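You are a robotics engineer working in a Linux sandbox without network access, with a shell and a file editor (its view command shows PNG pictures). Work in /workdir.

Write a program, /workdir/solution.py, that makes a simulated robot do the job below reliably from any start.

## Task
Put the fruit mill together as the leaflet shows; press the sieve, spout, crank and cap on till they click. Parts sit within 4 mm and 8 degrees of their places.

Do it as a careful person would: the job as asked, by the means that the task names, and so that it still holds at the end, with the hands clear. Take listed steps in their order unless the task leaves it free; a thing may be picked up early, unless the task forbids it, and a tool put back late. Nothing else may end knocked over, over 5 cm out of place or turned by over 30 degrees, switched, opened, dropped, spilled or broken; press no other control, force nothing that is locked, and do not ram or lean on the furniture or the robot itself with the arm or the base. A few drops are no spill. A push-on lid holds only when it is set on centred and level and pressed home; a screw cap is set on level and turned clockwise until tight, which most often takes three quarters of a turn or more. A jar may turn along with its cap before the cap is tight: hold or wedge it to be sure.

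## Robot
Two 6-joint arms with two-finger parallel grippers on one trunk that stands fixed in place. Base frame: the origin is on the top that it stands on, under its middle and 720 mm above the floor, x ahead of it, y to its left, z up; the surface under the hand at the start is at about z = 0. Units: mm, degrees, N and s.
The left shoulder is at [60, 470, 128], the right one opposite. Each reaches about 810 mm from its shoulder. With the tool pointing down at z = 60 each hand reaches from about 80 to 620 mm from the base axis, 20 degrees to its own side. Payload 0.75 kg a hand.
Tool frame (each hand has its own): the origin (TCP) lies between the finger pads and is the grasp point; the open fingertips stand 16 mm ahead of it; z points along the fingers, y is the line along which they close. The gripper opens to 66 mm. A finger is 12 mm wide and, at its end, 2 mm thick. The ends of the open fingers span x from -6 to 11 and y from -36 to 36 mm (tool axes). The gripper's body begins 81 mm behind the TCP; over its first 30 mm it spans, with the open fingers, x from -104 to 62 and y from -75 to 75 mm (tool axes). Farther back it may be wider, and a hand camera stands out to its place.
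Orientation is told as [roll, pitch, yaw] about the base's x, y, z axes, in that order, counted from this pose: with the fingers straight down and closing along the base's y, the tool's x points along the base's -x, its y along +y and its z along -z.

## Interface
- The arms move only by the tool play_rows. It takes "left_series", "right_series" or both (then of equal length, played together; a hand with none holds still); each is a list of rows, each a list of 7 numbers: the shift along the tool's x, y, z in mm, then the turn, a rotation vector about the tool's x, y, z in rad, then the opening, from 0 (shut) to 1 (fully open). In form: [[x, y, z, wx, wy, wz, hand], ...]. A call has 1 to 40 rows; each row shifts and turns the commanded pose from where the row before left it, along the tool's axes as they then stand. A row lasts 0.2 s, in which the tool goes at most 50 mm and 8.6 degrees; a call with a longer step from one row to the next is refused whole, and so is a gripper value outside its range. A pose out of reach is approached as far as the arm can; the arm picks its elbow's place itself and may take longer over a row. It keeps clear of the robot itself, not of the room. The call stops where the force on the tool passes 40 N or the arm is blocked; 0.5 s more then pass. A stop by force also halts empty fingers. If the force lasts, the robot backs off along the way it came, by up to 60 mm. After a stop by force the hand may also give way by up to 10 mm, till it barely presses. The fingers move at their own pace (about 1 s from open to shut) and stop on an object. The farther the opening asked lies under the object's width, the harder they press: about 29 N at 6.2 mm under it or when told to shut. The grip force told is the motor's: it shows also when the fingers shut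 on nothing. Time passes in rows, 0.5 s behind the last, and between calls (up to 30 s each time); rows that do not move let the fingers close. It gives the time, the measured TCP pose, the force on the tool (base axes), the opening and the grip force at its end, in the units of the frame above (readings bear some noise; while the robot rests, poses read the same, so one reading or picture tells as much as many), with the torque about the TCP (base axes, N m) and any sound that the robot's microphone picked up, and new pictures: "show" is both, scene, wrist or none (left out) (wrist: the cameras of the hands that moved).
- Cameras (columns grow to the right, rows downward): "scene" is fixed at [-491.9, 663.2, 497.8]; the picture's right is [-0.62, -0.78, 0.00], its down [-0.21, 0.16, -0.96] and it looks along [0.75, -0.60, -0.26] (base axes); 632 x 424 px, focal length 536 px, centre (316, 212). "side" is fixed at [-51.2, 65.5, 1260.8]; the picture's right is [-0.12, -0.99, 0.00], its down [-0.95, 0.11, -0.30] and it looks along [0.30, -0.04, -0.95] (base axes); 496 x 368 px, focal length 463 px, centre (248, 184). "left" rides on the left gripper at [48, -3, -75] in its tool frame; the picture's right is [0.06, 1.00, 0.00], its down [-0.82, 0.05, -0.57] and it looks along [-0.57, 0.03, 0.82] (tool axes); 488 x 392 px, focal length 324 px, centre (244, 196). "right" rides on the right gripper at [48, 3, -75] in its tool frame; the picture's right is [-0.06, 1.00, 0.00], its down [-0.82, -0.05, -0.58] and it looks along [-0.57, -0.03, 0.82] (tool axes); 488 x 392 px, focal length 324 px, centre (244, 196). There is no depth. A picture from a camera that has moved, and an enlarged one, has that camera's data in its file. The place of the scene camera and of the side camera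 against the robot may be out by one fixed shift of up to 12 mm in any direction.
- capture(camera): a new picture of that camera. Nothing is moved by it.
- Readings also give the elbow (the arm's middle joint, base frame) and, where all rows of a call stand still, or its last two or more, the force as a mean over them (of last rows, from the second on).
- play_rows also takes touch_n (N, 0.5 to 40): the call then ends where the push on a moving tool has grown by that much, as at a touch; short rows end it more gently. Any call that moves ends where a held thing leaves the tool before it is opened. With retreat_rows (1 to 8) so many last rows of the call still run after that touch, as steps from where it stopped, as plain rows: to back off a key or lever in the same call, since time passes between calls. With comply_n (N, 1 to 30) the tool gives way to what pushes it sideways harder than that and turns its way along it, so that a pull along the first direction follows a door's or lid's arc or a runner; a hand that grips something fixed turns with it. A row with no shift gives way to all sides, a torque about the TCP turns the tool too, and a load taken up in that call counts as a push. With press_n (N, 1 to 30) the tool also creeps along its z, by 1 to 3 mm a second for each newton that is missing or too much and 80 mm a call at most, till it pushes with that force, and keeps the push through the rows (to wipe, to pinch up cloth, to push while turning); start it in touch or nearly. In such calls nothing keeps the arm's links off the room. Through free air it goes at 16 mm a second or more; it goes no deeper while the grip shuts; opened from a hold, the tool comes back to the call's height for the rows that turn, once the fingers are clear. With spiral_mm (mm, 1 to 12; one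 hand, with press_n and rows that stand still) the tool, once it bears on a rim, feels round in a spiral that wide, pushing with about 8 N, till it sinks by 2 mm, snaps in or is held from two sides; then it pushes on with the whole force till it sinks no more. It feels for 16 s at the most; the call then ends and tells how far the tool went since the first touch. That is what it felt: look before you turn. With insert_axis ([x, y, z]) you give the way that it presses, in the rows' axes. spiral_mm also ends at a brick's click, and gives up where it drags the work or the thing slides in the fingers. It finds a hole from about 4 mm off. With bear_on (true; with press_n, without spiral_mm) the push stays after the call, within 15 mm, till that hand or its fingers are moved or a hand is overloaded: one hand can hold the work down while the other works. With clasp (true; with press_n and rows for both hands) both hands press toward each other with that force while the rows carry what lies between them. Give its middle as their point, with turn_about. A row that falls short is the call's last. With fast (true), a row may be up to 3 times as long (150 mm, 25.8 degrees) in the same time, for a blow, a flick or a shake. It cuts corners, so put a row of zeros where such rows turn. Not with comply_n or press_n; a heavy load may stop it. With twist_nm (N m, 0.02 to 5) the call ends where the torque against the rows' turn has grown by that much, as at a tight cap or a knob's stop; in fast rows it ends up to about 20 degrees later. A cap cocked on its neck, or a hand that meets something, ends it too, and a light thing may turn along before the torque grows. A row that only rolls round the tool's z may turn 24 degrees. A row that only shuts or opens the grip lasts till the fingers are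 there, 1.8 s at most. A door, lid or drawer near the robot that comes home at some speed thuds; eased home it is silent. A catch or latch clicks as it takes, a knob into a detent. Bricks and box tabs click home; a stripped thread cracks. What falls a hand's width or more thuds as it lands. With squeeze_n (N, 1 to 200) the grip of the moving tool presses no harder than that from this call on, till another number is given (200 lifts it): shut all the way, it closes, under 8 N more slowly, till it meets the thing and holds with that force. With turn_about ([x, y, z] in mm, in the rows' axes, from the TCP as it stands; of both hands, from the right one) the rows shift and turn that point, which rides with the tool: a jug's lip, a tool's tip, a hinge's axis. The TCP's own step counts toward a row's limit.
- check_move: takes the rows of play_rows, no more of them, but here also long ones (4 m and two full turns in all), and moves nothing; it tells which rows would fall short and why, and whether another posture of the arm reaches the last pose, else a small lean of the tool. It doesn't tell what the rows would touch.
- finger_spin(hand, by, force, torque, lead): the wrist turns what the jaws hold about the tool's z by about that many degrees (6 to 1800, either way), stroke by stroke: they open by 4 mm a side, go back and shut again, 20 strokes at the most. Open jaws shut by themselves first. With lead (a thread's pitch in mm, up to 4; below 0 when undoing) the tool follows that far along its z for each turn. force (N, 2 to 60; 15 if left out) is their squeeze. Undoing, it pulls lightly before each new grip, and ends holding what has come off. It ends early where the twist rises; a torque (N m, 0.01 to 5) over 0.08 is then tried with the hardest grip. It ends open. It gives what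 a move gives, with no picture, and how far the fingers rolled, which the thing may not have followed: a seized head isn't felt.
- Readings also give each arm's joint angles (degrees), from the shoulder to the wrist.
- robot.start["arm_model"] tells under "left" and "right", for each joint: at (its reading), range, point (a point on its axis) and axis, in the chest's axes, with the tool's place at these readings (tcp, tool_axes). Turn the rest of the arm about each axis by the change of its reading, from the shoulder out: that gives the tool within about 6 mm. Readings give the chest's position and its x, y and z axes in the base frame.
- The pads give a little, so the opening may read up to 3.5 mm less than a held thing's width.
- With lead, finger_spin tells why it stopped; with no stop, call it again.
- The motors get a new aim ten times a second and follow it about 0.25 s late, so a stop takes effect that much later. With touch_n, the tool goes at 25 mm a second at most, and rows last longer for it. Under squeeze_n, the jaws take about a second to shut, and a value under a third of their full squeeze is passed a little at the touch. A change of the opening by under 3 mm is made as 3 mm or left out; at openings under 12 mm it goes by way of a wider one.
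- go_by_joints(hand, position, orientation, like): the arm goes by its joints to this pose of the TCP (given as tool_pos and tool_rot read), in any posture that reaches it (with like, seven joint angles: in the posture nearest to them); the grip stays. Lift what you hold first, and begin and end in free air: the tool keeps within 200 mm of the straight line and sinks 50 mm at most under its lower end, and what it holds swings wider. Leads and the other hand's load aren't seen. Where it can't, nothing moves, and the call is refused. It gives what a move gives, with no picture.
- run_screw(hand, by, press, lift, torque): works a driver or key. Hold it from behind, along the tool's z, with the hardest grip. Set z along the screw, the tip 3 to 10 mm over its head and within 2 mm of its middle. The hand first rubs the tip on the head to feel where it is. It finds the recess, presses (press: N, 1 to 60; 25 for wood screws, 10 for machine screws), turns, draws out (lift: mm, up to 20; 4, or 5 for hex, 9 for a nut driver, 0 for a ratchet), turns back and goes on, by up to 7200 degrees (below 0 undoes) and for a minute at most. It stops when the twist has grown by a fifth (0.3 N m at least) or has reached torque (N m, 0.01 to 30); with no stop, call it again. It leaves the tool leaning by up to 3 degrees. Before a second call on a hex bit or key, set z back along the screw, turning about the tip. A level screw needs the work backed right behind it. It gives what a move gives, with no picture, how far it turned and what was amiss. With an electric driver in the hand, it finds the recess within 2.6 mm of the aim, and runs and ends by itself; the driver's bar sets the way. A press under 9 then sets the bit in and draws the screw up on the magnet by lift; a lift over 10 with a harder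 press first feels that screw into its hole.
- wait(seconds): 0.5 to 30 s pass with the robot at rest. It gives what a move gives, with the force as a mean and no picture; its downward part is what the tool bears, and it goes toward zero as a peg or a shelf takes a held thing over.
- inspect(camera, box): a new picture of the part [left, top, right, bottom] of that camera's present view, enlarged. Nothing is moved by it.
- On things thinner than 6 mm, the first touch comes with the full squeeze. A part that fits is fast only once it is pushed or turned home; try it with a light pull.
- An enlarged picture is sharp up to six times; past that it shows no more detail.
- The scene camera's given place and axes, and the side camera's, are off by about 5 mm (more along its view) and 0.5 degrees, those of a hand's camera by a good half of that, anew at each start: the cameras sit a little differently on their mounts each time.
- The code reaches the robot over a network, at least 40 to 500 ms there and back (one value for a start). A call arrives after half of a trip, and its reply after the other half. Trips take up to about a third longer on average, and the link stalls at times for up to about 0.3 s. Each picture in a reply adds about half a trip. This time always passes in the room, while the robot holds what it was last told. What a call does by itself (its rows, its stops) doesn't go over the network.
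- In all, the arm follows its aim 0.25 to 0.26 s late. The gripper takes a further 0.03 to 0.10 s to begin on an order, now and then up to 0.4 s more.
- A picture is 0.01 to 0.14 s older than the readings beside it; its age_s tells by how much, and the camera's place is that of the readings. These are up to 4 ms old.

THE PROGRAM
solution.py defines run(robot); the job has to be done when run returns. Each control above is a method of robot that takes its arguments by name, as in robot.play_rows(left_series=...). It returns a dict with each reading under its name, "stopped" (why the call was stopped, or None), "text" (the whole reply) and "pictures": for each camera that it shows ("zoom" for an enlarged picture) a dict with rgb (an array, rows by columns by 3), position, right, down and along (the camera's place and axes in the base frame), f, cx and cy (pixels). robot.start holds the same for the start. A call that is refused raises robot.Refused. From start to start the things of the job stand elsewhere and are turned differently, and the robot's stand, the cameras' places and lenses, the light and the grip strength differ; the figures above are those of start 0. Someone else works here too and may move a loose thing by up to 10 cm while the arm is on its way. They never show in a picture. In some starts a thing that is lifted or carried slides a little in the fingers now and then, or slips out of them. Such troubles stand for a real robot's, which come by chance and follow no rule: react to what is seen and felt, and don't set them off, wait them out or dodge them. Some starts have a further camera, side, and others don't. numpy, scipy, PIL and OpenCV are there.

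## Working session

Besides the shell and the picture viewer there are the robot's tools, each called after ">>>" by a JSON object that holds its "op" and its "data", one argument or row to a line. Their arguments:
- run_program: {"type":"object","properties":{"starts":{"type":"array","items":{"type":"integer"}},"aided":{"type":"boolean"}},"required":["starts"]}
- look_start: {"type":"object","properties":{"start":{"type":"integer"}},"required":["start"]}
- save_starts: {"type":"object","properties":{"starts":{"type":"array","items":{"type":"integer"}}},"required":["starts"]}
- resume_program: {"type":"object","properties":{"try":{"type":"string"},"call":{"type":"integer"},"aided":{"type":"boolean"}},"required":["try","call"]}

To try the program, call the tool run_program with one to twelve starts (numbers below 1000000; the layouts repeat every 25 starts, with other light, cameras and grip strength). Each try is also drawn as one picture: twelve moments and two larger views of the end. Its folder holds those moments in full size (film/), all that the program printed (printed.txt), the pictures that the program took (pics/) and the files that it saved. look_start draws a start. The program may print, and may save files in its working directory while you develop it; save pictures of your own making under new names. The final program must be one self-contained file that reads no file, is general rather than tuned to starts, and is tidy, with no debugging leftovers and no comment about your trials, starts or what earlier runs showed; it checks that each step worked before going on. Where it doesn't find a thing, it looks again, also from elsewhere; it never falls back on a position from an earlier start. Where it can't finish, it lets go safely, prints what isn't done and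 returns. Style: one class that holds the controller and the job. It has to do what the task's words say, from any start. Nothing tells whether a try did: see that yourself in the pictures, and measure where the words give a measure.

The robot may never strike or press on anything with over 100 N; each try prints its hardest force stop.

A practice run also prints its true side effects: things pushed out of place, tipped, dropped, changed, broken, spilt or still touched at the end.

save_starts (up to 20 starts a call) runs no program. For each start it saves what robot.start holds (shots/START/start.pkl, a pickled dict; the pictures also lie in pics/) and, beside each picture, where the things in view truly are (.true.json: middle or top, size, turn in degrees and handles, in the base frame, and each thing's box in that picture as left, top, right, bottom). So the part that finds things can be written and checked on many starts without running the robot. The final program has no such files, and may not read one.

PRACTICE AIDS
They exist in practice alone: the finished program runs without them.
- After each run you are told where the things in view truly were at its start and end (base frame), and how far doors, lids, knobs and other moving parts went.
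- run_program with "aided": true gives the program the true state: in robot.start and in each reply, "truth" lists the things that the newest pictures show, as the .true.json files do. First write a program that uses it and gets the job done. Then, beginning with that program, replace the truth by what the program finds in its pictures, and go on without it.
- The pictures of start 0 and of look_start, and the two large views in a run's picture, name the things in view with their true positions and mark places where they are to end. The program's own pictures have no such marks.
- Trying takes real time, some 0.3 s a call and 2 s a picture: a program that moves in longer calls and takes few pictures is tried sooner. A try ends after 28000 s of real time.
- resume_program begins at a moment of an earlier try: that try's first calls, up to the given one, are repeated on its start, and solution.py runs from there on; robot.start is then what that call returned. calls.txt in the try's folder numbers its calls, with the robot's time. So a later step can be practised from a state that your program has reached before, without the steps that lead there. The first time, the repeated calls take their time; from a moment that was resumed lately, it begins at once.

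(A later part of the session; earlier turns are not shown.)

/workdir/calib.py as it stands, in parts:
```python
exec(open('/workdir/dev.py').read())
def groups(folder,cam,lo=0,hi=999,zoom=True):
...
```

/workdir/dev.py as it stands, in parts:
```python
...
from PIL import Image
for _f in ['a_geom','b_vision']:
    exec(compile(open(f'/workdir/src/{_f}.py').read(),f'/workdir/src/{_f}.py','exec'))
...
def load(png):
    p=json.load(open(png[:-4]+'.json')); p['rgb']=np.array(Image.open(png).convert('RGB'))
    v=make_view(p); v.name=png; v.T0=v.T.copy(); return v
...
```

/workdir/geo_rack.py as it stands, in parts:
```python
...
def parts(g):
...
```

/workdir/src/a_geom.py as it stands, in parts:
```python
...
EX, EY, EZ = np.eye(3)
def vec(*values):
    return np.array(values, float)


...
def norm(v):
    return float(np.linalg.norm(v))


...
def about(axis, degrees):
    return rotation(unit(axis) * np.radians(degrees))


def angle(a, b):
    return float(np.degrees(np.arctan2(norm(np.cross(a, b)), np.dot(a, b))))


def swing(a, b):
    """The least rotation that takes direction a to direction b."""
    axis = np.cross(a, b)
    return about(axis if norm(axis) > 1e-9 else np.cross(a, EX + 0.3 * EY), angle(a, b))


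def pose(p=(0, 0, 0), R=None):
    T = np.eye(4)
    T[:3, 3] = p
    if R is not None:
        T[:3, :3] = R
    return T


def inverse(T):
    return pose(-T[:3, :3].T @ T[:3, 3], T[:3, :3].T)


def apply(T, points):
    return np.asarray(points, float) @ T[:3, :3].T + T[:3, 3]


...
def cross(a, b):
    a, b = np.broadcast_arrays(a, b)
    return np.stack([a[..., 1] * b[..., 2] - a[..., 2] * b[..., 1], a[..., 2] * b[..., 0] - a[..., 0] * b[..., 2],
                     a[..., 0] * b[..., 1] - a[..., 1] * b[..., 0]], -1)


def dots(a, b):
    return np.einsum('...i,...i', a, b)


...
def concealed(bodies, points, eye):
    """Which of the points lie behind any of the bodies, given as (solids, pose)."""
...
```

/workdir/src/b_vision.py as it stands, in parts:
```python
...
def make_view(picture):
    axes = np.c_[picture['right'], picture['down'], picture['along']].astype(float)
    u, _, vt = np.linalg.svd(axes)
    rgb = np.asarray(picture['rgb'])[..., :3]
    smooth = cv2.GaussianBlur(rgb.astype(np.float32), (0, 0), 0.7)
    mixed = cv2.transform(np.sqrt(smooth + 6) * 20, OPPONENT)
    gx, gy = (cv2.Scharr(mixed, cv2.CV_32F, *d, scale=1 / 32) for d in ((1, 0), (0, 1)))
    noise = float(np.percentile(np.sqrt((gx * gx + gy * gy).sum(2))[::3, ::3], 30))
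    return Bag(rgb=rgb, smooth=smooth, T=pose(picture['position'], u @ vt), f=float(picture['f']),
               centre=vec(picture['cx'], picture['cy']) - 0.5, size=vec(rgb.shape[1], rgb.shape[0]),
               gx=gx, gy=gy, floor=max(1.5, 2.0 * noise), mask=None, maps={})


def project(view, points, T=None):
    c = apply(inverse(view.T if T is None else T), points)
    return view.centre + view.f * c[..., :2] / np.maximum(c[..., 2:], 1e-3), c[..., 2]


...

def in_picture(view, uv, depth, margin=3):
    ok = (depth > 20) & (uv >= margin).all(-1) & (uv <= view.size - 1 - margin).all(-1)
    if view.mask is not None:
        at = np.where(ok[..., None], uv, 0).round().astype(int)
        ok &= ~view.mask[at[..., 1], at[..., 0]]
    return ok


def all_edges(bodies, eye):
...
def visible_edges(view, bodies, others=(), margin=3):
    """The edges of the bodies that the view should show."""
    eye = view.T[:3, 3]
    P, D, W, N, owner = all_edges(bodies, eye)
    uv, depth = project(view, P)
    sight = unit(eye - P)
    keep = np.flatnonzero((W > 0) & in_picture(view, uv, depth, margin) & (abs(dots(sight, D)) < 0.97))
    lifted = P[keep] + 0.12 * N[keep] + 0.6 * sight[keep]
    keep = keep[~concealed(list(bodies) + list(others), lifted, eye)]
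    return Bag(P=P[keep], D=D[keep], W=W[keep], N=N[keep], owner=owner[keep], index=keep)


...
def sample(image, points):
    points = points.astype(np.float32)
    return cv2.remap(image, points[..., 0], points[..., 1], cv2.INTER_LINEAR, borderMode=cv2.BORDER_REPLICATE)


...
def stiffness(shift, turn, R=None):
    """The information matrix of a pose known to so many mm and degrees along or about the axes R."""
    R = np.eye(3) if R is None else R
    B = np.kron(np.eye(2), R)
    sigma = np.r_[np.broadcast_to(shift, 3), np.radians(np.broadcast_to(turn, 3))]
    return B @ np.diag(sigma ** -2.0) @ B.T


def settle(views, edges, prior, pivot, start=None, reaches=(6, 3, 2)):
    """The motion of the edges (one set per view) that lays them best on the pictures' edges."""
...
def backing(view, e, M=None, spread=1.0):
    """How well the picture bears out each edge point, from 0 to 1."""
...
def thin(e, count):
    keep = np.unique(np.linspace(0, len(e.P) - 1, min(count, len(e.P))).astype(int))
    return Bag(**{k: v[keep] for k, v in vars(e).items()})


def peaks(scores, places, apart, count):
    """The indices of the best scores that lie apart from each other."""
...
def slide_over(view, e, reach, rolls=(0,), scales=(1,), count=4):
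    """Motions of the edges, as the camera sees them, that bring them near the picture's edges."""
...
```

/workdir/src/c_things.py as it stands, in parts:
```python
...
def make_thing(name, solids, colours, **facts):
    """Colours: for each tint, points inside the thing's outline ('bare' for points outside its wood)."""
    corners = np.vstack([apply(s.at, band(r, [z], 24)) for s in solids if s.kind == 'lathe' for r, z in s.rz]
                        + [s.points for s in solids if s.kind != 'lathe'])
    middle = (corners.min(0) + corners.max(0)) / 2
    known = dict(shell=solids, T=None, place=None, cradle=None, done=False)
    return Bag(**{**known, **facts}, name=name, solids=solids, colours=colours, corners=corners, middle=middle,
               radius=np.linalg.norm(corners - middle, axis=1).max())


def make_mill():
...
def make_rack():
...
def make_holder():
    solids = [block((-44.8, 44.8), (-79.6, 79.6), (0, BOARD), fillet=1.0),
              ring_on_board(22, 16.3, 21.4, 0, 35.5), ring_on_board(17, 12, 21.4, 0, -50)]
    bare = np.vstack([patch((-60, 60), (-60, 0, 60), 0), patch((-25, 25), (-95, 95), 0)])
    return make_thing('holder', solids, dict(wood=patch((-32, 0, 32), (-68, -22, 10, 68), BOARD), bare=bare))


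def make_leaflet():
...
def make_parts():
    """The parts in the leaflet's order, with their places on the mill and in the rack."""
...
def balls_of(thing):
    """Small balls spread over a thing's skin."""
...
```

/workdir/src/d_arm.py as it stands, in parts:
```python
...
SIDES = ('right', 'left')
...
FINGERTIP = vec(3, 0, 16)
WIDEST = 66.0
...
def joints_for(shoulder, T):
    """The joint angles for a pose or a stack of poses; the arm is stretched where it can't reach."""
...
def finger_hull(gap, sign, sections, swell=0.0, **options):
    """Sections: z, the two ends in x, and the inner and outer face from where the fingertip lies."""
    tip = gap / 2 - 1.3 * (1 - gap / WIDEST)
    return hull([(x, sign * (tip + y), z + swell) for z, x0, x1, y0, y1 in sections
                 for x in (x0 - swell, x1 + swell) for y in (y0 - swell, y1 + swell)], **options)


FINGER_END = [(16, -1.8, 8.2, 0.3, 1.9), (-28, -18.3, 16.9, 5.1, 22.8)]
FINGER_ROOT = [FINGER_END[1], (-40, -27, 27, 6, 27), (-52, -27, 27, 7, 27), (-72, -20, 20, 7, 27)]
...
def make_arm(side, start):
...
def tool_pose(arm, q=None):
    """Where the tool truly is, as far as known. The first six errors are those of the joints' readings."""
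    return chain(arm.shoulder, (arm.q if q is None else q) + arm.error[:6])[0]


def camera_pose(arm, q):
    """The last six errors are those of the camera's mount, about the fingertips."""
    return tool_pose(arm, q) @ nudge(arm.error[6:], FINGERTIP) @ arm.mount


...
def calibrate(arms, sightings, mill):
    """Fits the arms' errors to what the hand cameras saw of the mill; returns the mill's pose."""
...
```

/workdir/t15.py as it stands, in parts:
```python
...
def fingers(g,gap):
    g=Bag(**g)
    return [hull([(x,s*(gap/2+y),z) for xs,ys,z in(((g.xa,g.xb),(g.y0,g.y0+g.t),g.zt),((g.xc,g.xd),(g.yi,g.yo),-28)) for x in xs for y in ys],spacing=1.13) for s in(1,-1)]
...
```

```bash
cd /workdir && python3 - <<'EOF'
s=open('src/b_vision.py').read()
s=s.replace("floor=max(1.5, 2.0 * noise), mask=None, maps={})","floor=max(1.5, 2.0 * noise), mask=None, maps={}, hand=[], tone=None)")
s=s.replace('''def in_picture(view, uv, depth, margin=3):
    ok = (depth > 20) & (uv >= margin).all(-1) & (uv <= view.size - 1 - margin).all(-1)
    if view.mask is not None:
        at = np.where(ok[..., None], uv, 0).round().astype(int)
        ok &= ~view.mask[at[..., 1], at[..., 0]]
    return ok
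''','''def in_picture(view, uv, depth, margin=3):
    """Which points lie in the picture and, if they are well past the fingertips, beside the fingers."""
    ok = (depth > 20) & (uv >= margin).all(-1) & (uv <= view.size - 1 - margin).all(-1)
    if view.mask is not None:
        at = np.where(ok[..., None], uv, 0).round().astype(int)
        ok &= ~view.mask[at[..., 1], at[..., 0]] | (depth < 115)
    return ok
''')
s=s.replace("keep = keep[~concealed(list(bodies) + list(others), lifted, eye)]","keep = keep[~concealed(list(bodies) + view.hand + list(others), lifted, eye)]")
open('src/b_vision.py','w').write(s)
EOF
cat > src/b_vision2.py <<'EOF'


def match(views, thing, T, prior, others=(), reach=0, rolls=(0,), scales=(1,), pivot=None):
    """Lays a thing, thought to be at T, on its edges. Reach: how many pixels off it may be."""
    pivot = apply(T, thing.middle) if pivot is None else pivot
    edges = [visible_edges(v, [(thing.solids, T)], others) for v in views]
    found = Bag(T=T, score=0.0, points=0, H=np.zeros((6, 6)), pivot=pivot)
    if sum(len(e.P) for e in edges) < 25:
        return found
    M = np.eye(4)
    if reach:
        few = [thin(e, 300) for e in edges]
        best = int(np.argmax([len(e.P) * v.f / norm(pivot - v.T[:3, 3]) for v, e in zip(views, edges)]))
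        starts = [M] + [A @ B for A, B in slide_over(views[best], edges[best], reach, rolls, scales)]
        ends = [settle(views, few, prior, pivot, start, (7, 4, 3))[0] for start in starts]
        M = max(ends, key=lambda M: sum(backing(v, e, M, 1.5) @ e.W for v, e in zip(views, few)))
    for reaches in ((5, 3), (3, 2)):
        edges = [thin(visible_edges(v, [(thing.solids, M @ T)], others), 700) for v in views]
        back = inverse(M)
        edges = [Bag(P=apply(back, e.P), D=e.D @ back[:3, :3].T, W=e.W) for e in edges]
        M, found.H = settle(views, edges, prior, pivot, M, reaches)
    found.T, found.pivot, found.points = M @ T, apply(M, pivot), sum(len(e.P) for e in edges)
    found.score = sum(backing(v, e, M) @ e.W for v, e in zip(views, edges)) / (sum(e.W.sum() for e in edges) + 8)
    return found


# Against the table's colour: the mean and spread of log(r / g) and log(b / g), and the range of log(g).
TINTS = dict(blue=(-0.3, 0.14, 0.25, 0.12, -9, 9), yellow=(0.16, 0.1, -1.1, 0.33, -9, 9), red=(0.95, 0.3, -0.06, 0.14, -9, 9),
             wood=(0.24, 0.08, -0.38, 0.1, -9, 9), white=(0, 0.06, -0.04, 0.07, 0.08, 9), steel=(0, 0.08, 0, 0.1, -9, 9),
             brass=(0.27, 0.12, -0.85, 0.25, -9, 9), rust=(0.75, 0.22, -0.25, 0.15, -9, 9),
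             brown=(0.45, 0.13, -0.25, 0.12, -9, 9), black=(0, 0.15, 0, 0.18, -9, -0.55))
OPPOSITES = dict(bare='wood', dull='white')


def table_tone(views, places):
    """The logarithm of the table's colour, from the commonest grey at these places."""
    found = []
    for view in views:
        uv, depth = project(view, places)
        found.append(np.log(sample(view.smooth, uv[None])[0][in_picture(view, uv, depth)] + 8))
    found = np.vstack(found)
    hue = found[:, ::2] - found[:, 1:2]
    centre = vec(0.03, -0.1)
    for width in (0.25, 0.15, 0.1, 0.07, 0.07):
        weight = np.exp(-dots(hue - centre, hue - centre) / width ** 2) * (found[:, 1] > np.log(60))
        centre = weight @ hue / (weight.sum() + 1e-9)
    return np.r_[centre[0], 0, centre[1]] + np.median(found[weight >= 0.5 * weight.max(), 1])


def tint_map(view, name):
    """How much each pixel looks like the tint, from 0 to 1."""
    if name in OPPOSITES:
        return 1 - tint_map(view, OPPOSITES[name])
    if name not in view.maps:
        r, g, b = np.moveaxis(np.log(view.smooth + 8) - view.tone.astype(np.float32), -1, 0)
        a0, sa, b0, sb, low, high = TINTS[name]
        like = np.exp(-(((r - g - a0) / sa) ** 2 + ((b - g - b0) / sb) ** 2) ** 2 / 12)
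        like *= np.clip(0.5 + np.minimum(g - low, high - g) / 0.2, 0, 1)
        view.maps[name] = cv2.GaussianBlur(like.astype(np.float32), (0, 0), 1.0)
    return view.maps[name]


def colour_score(views, thing, R, places, others=()):
    """How well the pictures' colours fit the thing, turned by R, at each of the places (0 to 1)."""
    score = np.ones(len(places))
    middles = places + R @ thing.middle
    free = [~concealed(others, middles, view.T[:3, 3]) for view in views]
    for name, marks in thing.colours.items():
        total, count = np.zeros(len(places)), np.zeros(len(places))
        for view, shown in zip(views, free):
            uv, depth = project(view, middles)
            margin = -view.f * thing.radius / np.maximum(depth, 50)
            near = np.flatnonzero(shown & (depth > 0) & (abs(uv - view.centre) < view.size / 2 - margin[:, None]).all(1))
            for part in np.array_split(near, len(near) // 20000 + 1) if len(near) else ():
                uv, depth = project(view, places[part, None] + marks @ R.T)
                weight = in_picture(view, uv, depth) * np.minimum(view.f / np.maximum(depth, 50), 1.0)
                total[part] += dots(sample(tint_map(view, name), uv), weight)
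                count[part] += weight.sum(1)
        score *= 0.05 + 0.95 * total / (count + 0.1 * len(marks))
    return score ** (1 / len(thing.colours))


def candidates(views, thing, turns, places, count, others=()):
    """The poses, resting on the table, that fit the pictures' colours best."""
    poses, scores = [], []
    for R in turns:
        raised = places - EZ * (thing.corners @ R[2]).min() - vec(1, 1, 0) * (R @ thing.middle)
        score = colour_score(views, thing, R, raised, others)
        for k in peaks(score, places, 0.5 * thing.radius, count):
            poses.append(pose(raised[k], R))
            scores.append(score[k])
    ends = np.array([np.r_[apply(T, thing.middle), thing.radius * T[:3, 2], thing.radius * T[:3, 0] * (not thing.round)]
                     for T in poses])
    return [(scores[k], poses[k]) for k in peaks(scores, ends, 0.5 * thing.radius, count)]


def best_views(views, thing, T, count, others=()):
    """The views that show most of a thing, and largest."""
    points, worth = apply(T, thing.corners[::len(thing.corners) // 40 + 1]), []
    for view in views:
        uv, depth = project(view, points)
        shown = in_picture(view, uv, depth) & ~concealed(others, points, view.T[:3, 3])
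        worth.append(shown.mean() ** 2 * view.f / max(depth.mean(), 100))
    return [views[k] for k in np.argsort(worth)[::-1][:count] if worth[k] > 0.15 * max(worth)]
EOF
python3 - <<'EOF'
s=open('/workdir/src/c_things.py').read()
s=s.replace('''    known = dict(shell=solids, T=None, place=None, cradle=None, done=False)
''','''    known = dict(shell=solids, T=None, place=None, cradle=None, done=False,
                 round=all(s.kind == 'cord' or (s.kind == 'lathe' and not s.at[:2, 3].any()) for s in solids))
''')
s+='''

def resting_turns(part):
    """The ways in which a part can lie on the table."""
    centre = balls_of(part)[:, :3].mean(0)
    hull_of = ConvexHull(part.corners)
    ways = []
    for plane in hull_of.equations:
        foot = centre - (plane[:3] @ centre + plane[3]) * plane[:3]
        if (hull_of.equations[:, :3] @ foot + hull_of.equations[:, 3]).max() < 0.05:
            down = vec(np.hypot(*plane[:2]), 0, plane[2]) if part.round else plane[:3]
            if all(angle(down, other) > 10 for other in ways):
                ways.append(down)
    turns = []
    for down in ways:
        yaws = [0] if part.round and abs(down[2]) > 0.99 else range(0, 360, 15)
        turns += [about(EZ, yaw) @ swing(down, -EZ) for yaw in yaws]
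    return turns
'''
open('/workdir/src/c_things.py','w').write(s)
s=open('/workdir/src/d_arm.py').read()
s+='''

def place_view(arm, view):
    """Gives a hand camera's view the pose that the arm's present errors imply, and marks the fingers in it."""
    view.T = camera_pose(arm, view.q)
    view.hand = [([finger_hull(view.gap, sign, sections, 0.5, weight=0) for sign in (1, -1)
                   for sections in (FINGER_END, FINGER_ROOT)], tool_pose(arm, view.q))]
    mask = np.zeros(view.rgb.shape[:2], np.uint8)
    for solid in view.hand[0][0]:
        uv = project(view, apply(view.hand[0][1], solid.points))[0]
        cv2.fillConvexPoly(mask, cv2.convexHull(uv.clip(-9999, 9999).round().astype(np.int32)), 1)
    view.mask = cv2.dilate(mask, np.ones((5, 5), np.uint8)) > 0


def find_fingers(arm, views):
    """Measures where the camera sits against the open fingers."""
    solids = [finger_hull(WIDEST, sign, FINGER_END, spacing=1.13) for sign in (1, -1)]
    plain = [Bag(**{**vars(view), 'T': arm.mount, 'mask': None, 'hand': [], 'maps': {}}) for view in views]
    found = match(plain, Bag(solids=solids), np.eye(4), stiffness(4, 0.02), reach=28, scales=(0.95, 1, 1.05), pivot=FINGERTIP)
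    if found.score > 0.25:
        arm.error[6:9] = arm.expected[6:9] = FINGERTIP - found.pivot
        arm.spread[6:9] = (0.3, 0.3, 0.5)
    return found.score


def sighting(arm, view, found):
    """What a view tells of the mill's pose against its camera, allowing for play in the arm."""
    lever = np.eye(6)
    lever[:3, 3:] = cross(np.eye(3), found.pivot - view.T[:3, 3]).T
    doubt = np.linalg.inv(found.H / 4 + stiffness(50, 10)) + lever @ np.linalg.inv(stiffness(0.6, 0.12)) @ lever.T
    return Bag(side=arm.side, q=view.q, relative=inverse(view.T) @ found.T, pivot=apply(inverse(found.T), found.pivot),
               weight=np.linalg.inv(doubt))
'''
open('/workdir/src/d_arm.py','w').write(s)
s=open('/workdir/dev.py').read()
s=s.replace("['a_geom','b_vision']","['a_geom','b_vision','b_vision2','c_things','d_arm']")
open('/workdir/dev.py','w').write(s)
EOF
cat > t20.py <<'EOF'
exec(open('dev.py').read())
mill=make_mill(); rack=make_rack(); holder=make_holder(); leaflet=make_leaflet(); parts={p.name:p for p in make_parts()}
for p in parts.values(): print(p.name,p.round,sorted(set(round(angle(R[:,2],EZ)) for R in resting_turns(p))),len(resting_turns(p)),len(balls_of(p)),end='; ')
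def grid(xs,ys,pace): return np.c_[np.mgrid[xs[0]:xs[1]:pace,ys[0]:ys[1]:pace].reshape(2,-1).T,np.zeros(len(np.arange(*xs,pace))*len(np.arange(*ys,pace)))].astype(float)
NAMES={'bowl':'pulp bowl','cup':'peel cup','hopper':'hopper','pusher':'pusher','rack':'drying rack','holder':'hopper holder','leaflet':'leaflet'}
for k in map(int,sys.argv[1:]):
    t0=time.time()
    st=pickle.load(open(f'shots/{k}/start.pkl','rb')); arms={s:make_arm(s,st) for s in SIDES}
    truth={}
    for f in glob.glob(f'shots/{k}/pics/*.true.json'):
        for t in json.load(open(f))['things']:
            if t['centre'][1]<250: truth[t['name']]=t
    views=[]
    for f in sorted(glob.glob(f'runs/011_start{k}/pics/*.png')):
        side=f.split('_')[-1][:-4]
        if side not in SIDES or '000_' in f: continue
        v=load(f); a=arms[side]; v.side=side; v.gap=66; v.q=joints_for(a.shoulder,v.T@inverse(a.mount)); views.append(v)
    print('\n== start',k,len(views))
    for s,a in arms.items():
        mine=[v for v in views if v.side==s]; sc=find_fingers(a,mine[:4])
        for v in mine: place_view(a,v)
        tone=table_tone(mine,grid((50,500),(-600,400),15))
        for v in mine: v.tone=tone
        print(s,'fingers',round(sc,2),a.error[6:9],'tone',tone)
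    R=[v for v in views if v.side=='right']
    C=candidates(R,mill,[about(EZ,y) for y in range(0,360,12)],grid((150,560),(-560,100),10),5)
    print('t',round(time.time()-t0,1))
    res=[]
    for c,T in C:
        for v in best_views(R,mill,T,2):
            f=match([v],mill,T,stiffness(40,8),reach=36,rolls=(-8,-4,0,4,8),scales=(0.95,1,1.05))
            res.append((f.score,f,v))
        print(' cand',round(c,2),T[:3,3],round(np.degrees(np.arctan2(T[1,0],T[0,0]))),[(round(r[0],2),r[1].points) for r in res[-2:]])
    _,f,v=max(res,key=lambda r:r[0])
    flat=lambda T:pose((T[0,3],T[1,3],0.4),about(EZ,np.degrees(np.arctan2(T[1,0],T[0,0]))))
    S=[sighting(arms['right'],v,f)]; mill.T=calibrate(arms,S,flat(f.T)); out=[]
    for w in best_views(R,mill,mill.T,6)+best_views([v for v in views if v.side=='left'],mill,mill.T,3):
        if w is v: continue
        a=arms[w.side]; place_view(a,w)
        f=match([w],mill,mill.T,stiffness(30,5),reach=40,rolls=(-6,-3,0,3,6),scales=(0.96,1,1.04)); out.append((w.side[0],round(f.score,2),f.points))
        if f.score>0.22 and f.points>200: S.append(sighting(a,w,f)); mill.T=calibrate(arms,S,mill.T)
    print(out); print('mill',mill.T[:2,3],round(np.degrees(np.arctan2(mill.T[1,0],mill.T[0,0])),1),[np.degrees(a.error[:6]) for a in arms.values()],'t',round(time.time()-t0,1))
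    for w in views: place_view(arms[w.side],w); w.maps={}
    others=[(mill.solids,mill.T)]
    for th,turns,pl,n in[(leaflet,[about(EZ,y) for y in range(-30,31,5)],grid((450,750),(-500,100),10),3),(rack,[about(EZ,y) for y in range(0,360,8)],grid((120,520),(-300,300),10),3),
        (holder,[about(EZ,y) for y in range(0,360,15)],grid((0,620),(-650,0),10),4)]+[(parts[n],resting_turns(parts[n]),grid((-40,680),(-680,100),7),6) for n in('bowl','cup','hopper','pusher')]:
        t1=time.time(); C=candidates(R,th,turns,pl,n,others); res=[]; t2=time.time()
        for c,T in C:
            vs=best_views(R,th,T,3,others)
            f=match(vs,th,T,stiffness((15,15,4),(2,2,10)),others,reach=14,rolls=(-5,0,5) if not th.round else (0,)); f.c=colour_score(vs,th,f.T[:3,:3],f.T[None,:3,3])[0]; res.append(f)
        f=max(res,key=lambda f:f.score*f.c); t=truth.get(NAMES[th.name])
        print(th.name.ljust(8),' '.join(f'{c:.2f}/{r.c:.2f}/{r.score:.2f}' for (c,_),r in zip(C,res)),'|',apply(f.T,th.middle),round(angle(f.T[:3,2],EZ)),'true',t and t['centre'],round(t2-t1,1),round(time.time()-t2,1))
        others.append((th.solids,f.T))
EOF
python3 t20.py 25 34
```

```text
bowl True [0, 68, 180] 26 271; cup True [0, 84, 180] 26 172; auger True [0, 92, 180] 26 206; seal True [0, 90, 180] 26 27; sieve True [0, 101, 180] 26 219; spout True [0, 90, 105, 180] 50 58; collar True [0, 90, 180] 26 16; crank False [35, 37, 90, 173] 120 89; cap True [0, 45, 90, 180] 50 21; hopper True [0, 62, 180] 26 400; pusher True [0, 94, 180] 26 97; 
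== start 25 13
right fingers 0.44 [-1.97 -4.42  3.52] tone [4.66 4.59 4.43]
left fingers 0.4 [ 1.99  1.97 -0.17] tone [4.89 4.81 4.67]
t 3.1
 cand 0.88 [ 557.15 -490.      0.  ] 180 [(np.float64(0.12), 700), (np.float64(0.09), 700)]
 cand 0.83 [ 368.06 -396.73    0.  ] 96 [(np.float64(0.14), 700), (np.float64(0.12), 700)]
 cand 0.83 [ 341.94 -163.27    0.  ] -84 [(np.float64(0.48), 700), (np.float64(0.5), 700)]
 cand 0.82 [ 431.62 -357.33    0.  ] 132 [(np.float64(0.09), 700), (np.float64(0.09), 700)]
 cand 0.82 [ 532.42 -555.35    0.  ] 144 [(np.float64(0.07), 700), (np.float64(0.08), 700)]
[('r', np.float64(0.48), 700), ('r', np.float64(0.48), 637), ('r', np.float64(0.44), 700), ('r', np.float64(0.45), 700), ('l', np.float64(0.56), 700)]
mill [ 352.89 -178.59] -90.0 [array([ 1.66,  0.65, -0.37, -3.59,  1.06, -0.63]), array([-0.92,  0.51, -0.11,  3.62,  1.41, -1.37])] t 4.9
leaflet  0.91/0.88/0.67 0.77/0.74/0.45 0.76/0.56/0.14 | [ 613.21 -204.59  133.72] 2 true None 0.8 0.2
rack     0.90/0.88/0.34 0.68/0.65/0.04 0.67/0.64/0.05 | [297.68   5.62  17.58] 1 true None 4.4 0.5
holder   0.97/0.95/0.42 0.97/0.77/0.29 0.87/0.73/0.20 0.86/0.68/0.20 | [ 423.37 -507.53    6.14] 1 true None 2.6 0.7
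bowl     0.96/0.94/0.54 0.95/0.93/0.14 0.94/0.94/0.13 0.94/0.93/0.10 0.94/0.89/0.12 0.94/0.92/0.19 | [ 461.15 -278.17   21.47] 1 true [463.0, -277.0, 24.0] 6.1 0.7
cup      0.22/0.13/0.18 0.22/0.13/0.15 0.22/0.15/0.14 0.22/0.18/0.19 0.21/0.17/0.15 0.21/0.19/0.12 | [334.48  80.37  25.7 ] 84 true [222.0, -488.0, 26.0] 6.2 0.5
hopper   0.95/0.93/0.01 0.95/0.93/0.06 0.95/0.93/0.01 0.95/0.90/0.02 0.95/0.90/0.01 0.95/0.93/0.01 | [ 676.69 -631.12   31.95] 62 true [584.0, -547.0, 37.0] 6.5 0.8
pusher   0.94/0.88/0.37 0.94/0.94/0.22 0.93/0.79/0.10 0.91/0.75/0.10 0.90/0.64/0.08 0.90/0.87/0.13 | [ 183.87 -245.     50.84] 0 true [186.0, -245.0, 49.0] 7.0 0.5

== start 34 13
right fingers 0.39 [-0.87 -2.8   2.31] tone [4.82 4.77 4.64]
left fingers 0.41 [ 3.29  0.47 -3.46] tone [4.85 4.76 4.61]
t 3.3
 cand 0.86 [ 341.94 -153.27    0.  ] -84 [(np.float64(0.39), 700), (np.float64(0.4), 647)]
 cand 0.86 [ 547.15 -490.      0.  ] 180 [(np.float64(0.07), 700), (np.float64(0.07), 700)]
 cand 0.84 [ 532.42 -555.35    0.  ] 144 [(np.float64(0.04), 700), (np.float64(0.05), 700)]
 cand 0.83 [ 422.42 -355.35    0.  ] 144 [(np.float64(0.06), 700), (np.float64(0.06), 700)]
 cand 0.82 [ 447.15 -290.      0.  ] 180 [(np.float64(0.13), 700), (np.float64(0.08), 700)]
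[('r', np.float64(0.39), 700), ('r', np.float64(0.45), 700), ('r', np.float64(0.36), 700), ('r', np.float64(0.38), 700), ('l', np.float64(0.54), 700)]
mill [ 351.78 -181.6 ] -89.8 [array([ 1.22,  0.42, -0.23, -3.7 ,  1.04, -0.03]), array([ 0.29,  0.03, -0.12, -1.48,  0.09,  0.39])] t 5.4
leaflet  0.83/0.80/0.66 0.74/0.70/0.10 0.74/0.64/0.07 | [ 604.89 -210.99  134.06] 0 true None 0.9 0.3
rack     0.89/0.89/0.28 0.59/0.52/0.06 0.57/0.23/0.08 | [333.47  28.71  18.34] 1 true None 4.5 0.4
holder   0.97/0.96/0.44 0.97/0.77/0.28 0.89/0.67/0.13 0.89/0.78/0.17 | [ 420.67 -509.17   10.1 ] 1 true [425.0, -505.0, 11.0] 2.6 0.6
bowl     0.29/0.07/0.13 0.27/0.07/0.08 0.24/0.12/0.19 0.24/0.18/0.11 0.22/0.13/0.04 0.22/0.13/0.17 | [ 336.39 -183.01   36.11] 68 true [234.0, -467.0, 24.0] 6.4 0.6
cup      0.78/0.71/0.18 0.76/0.63/0.12 0.76/0.52/0.12 0.76/0.41/0.22 0.76/0.71/0.15 0.75/0.61/0.63 | [ 226.54 -311.49   26.32] 0 true [230.0, -308.0, 26.0] 6.6 0.3
hopper   0.97/0.96/0.54 0.93/0.87/0.08 0.92/0.93/0.14 0.92/0.67/0.09 0.92/0.91/0.28 0.91/0.84/0.13 | [ 471.38 -293.98   29.86] 63 true [475.0, -291.0, 31.0] 6.9 0.8
pusher   0.91/0.92/0.16 0.90/0.91/0.37 0.65/0.68/0.11 0.61/0.53/0.07 0.61/0.52/0.10 0.60/0.53/0.08 | [ 447.81 -437.56   49.13] 0 true [451.0, -434.0, 49.0] 6.7 0.7
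```

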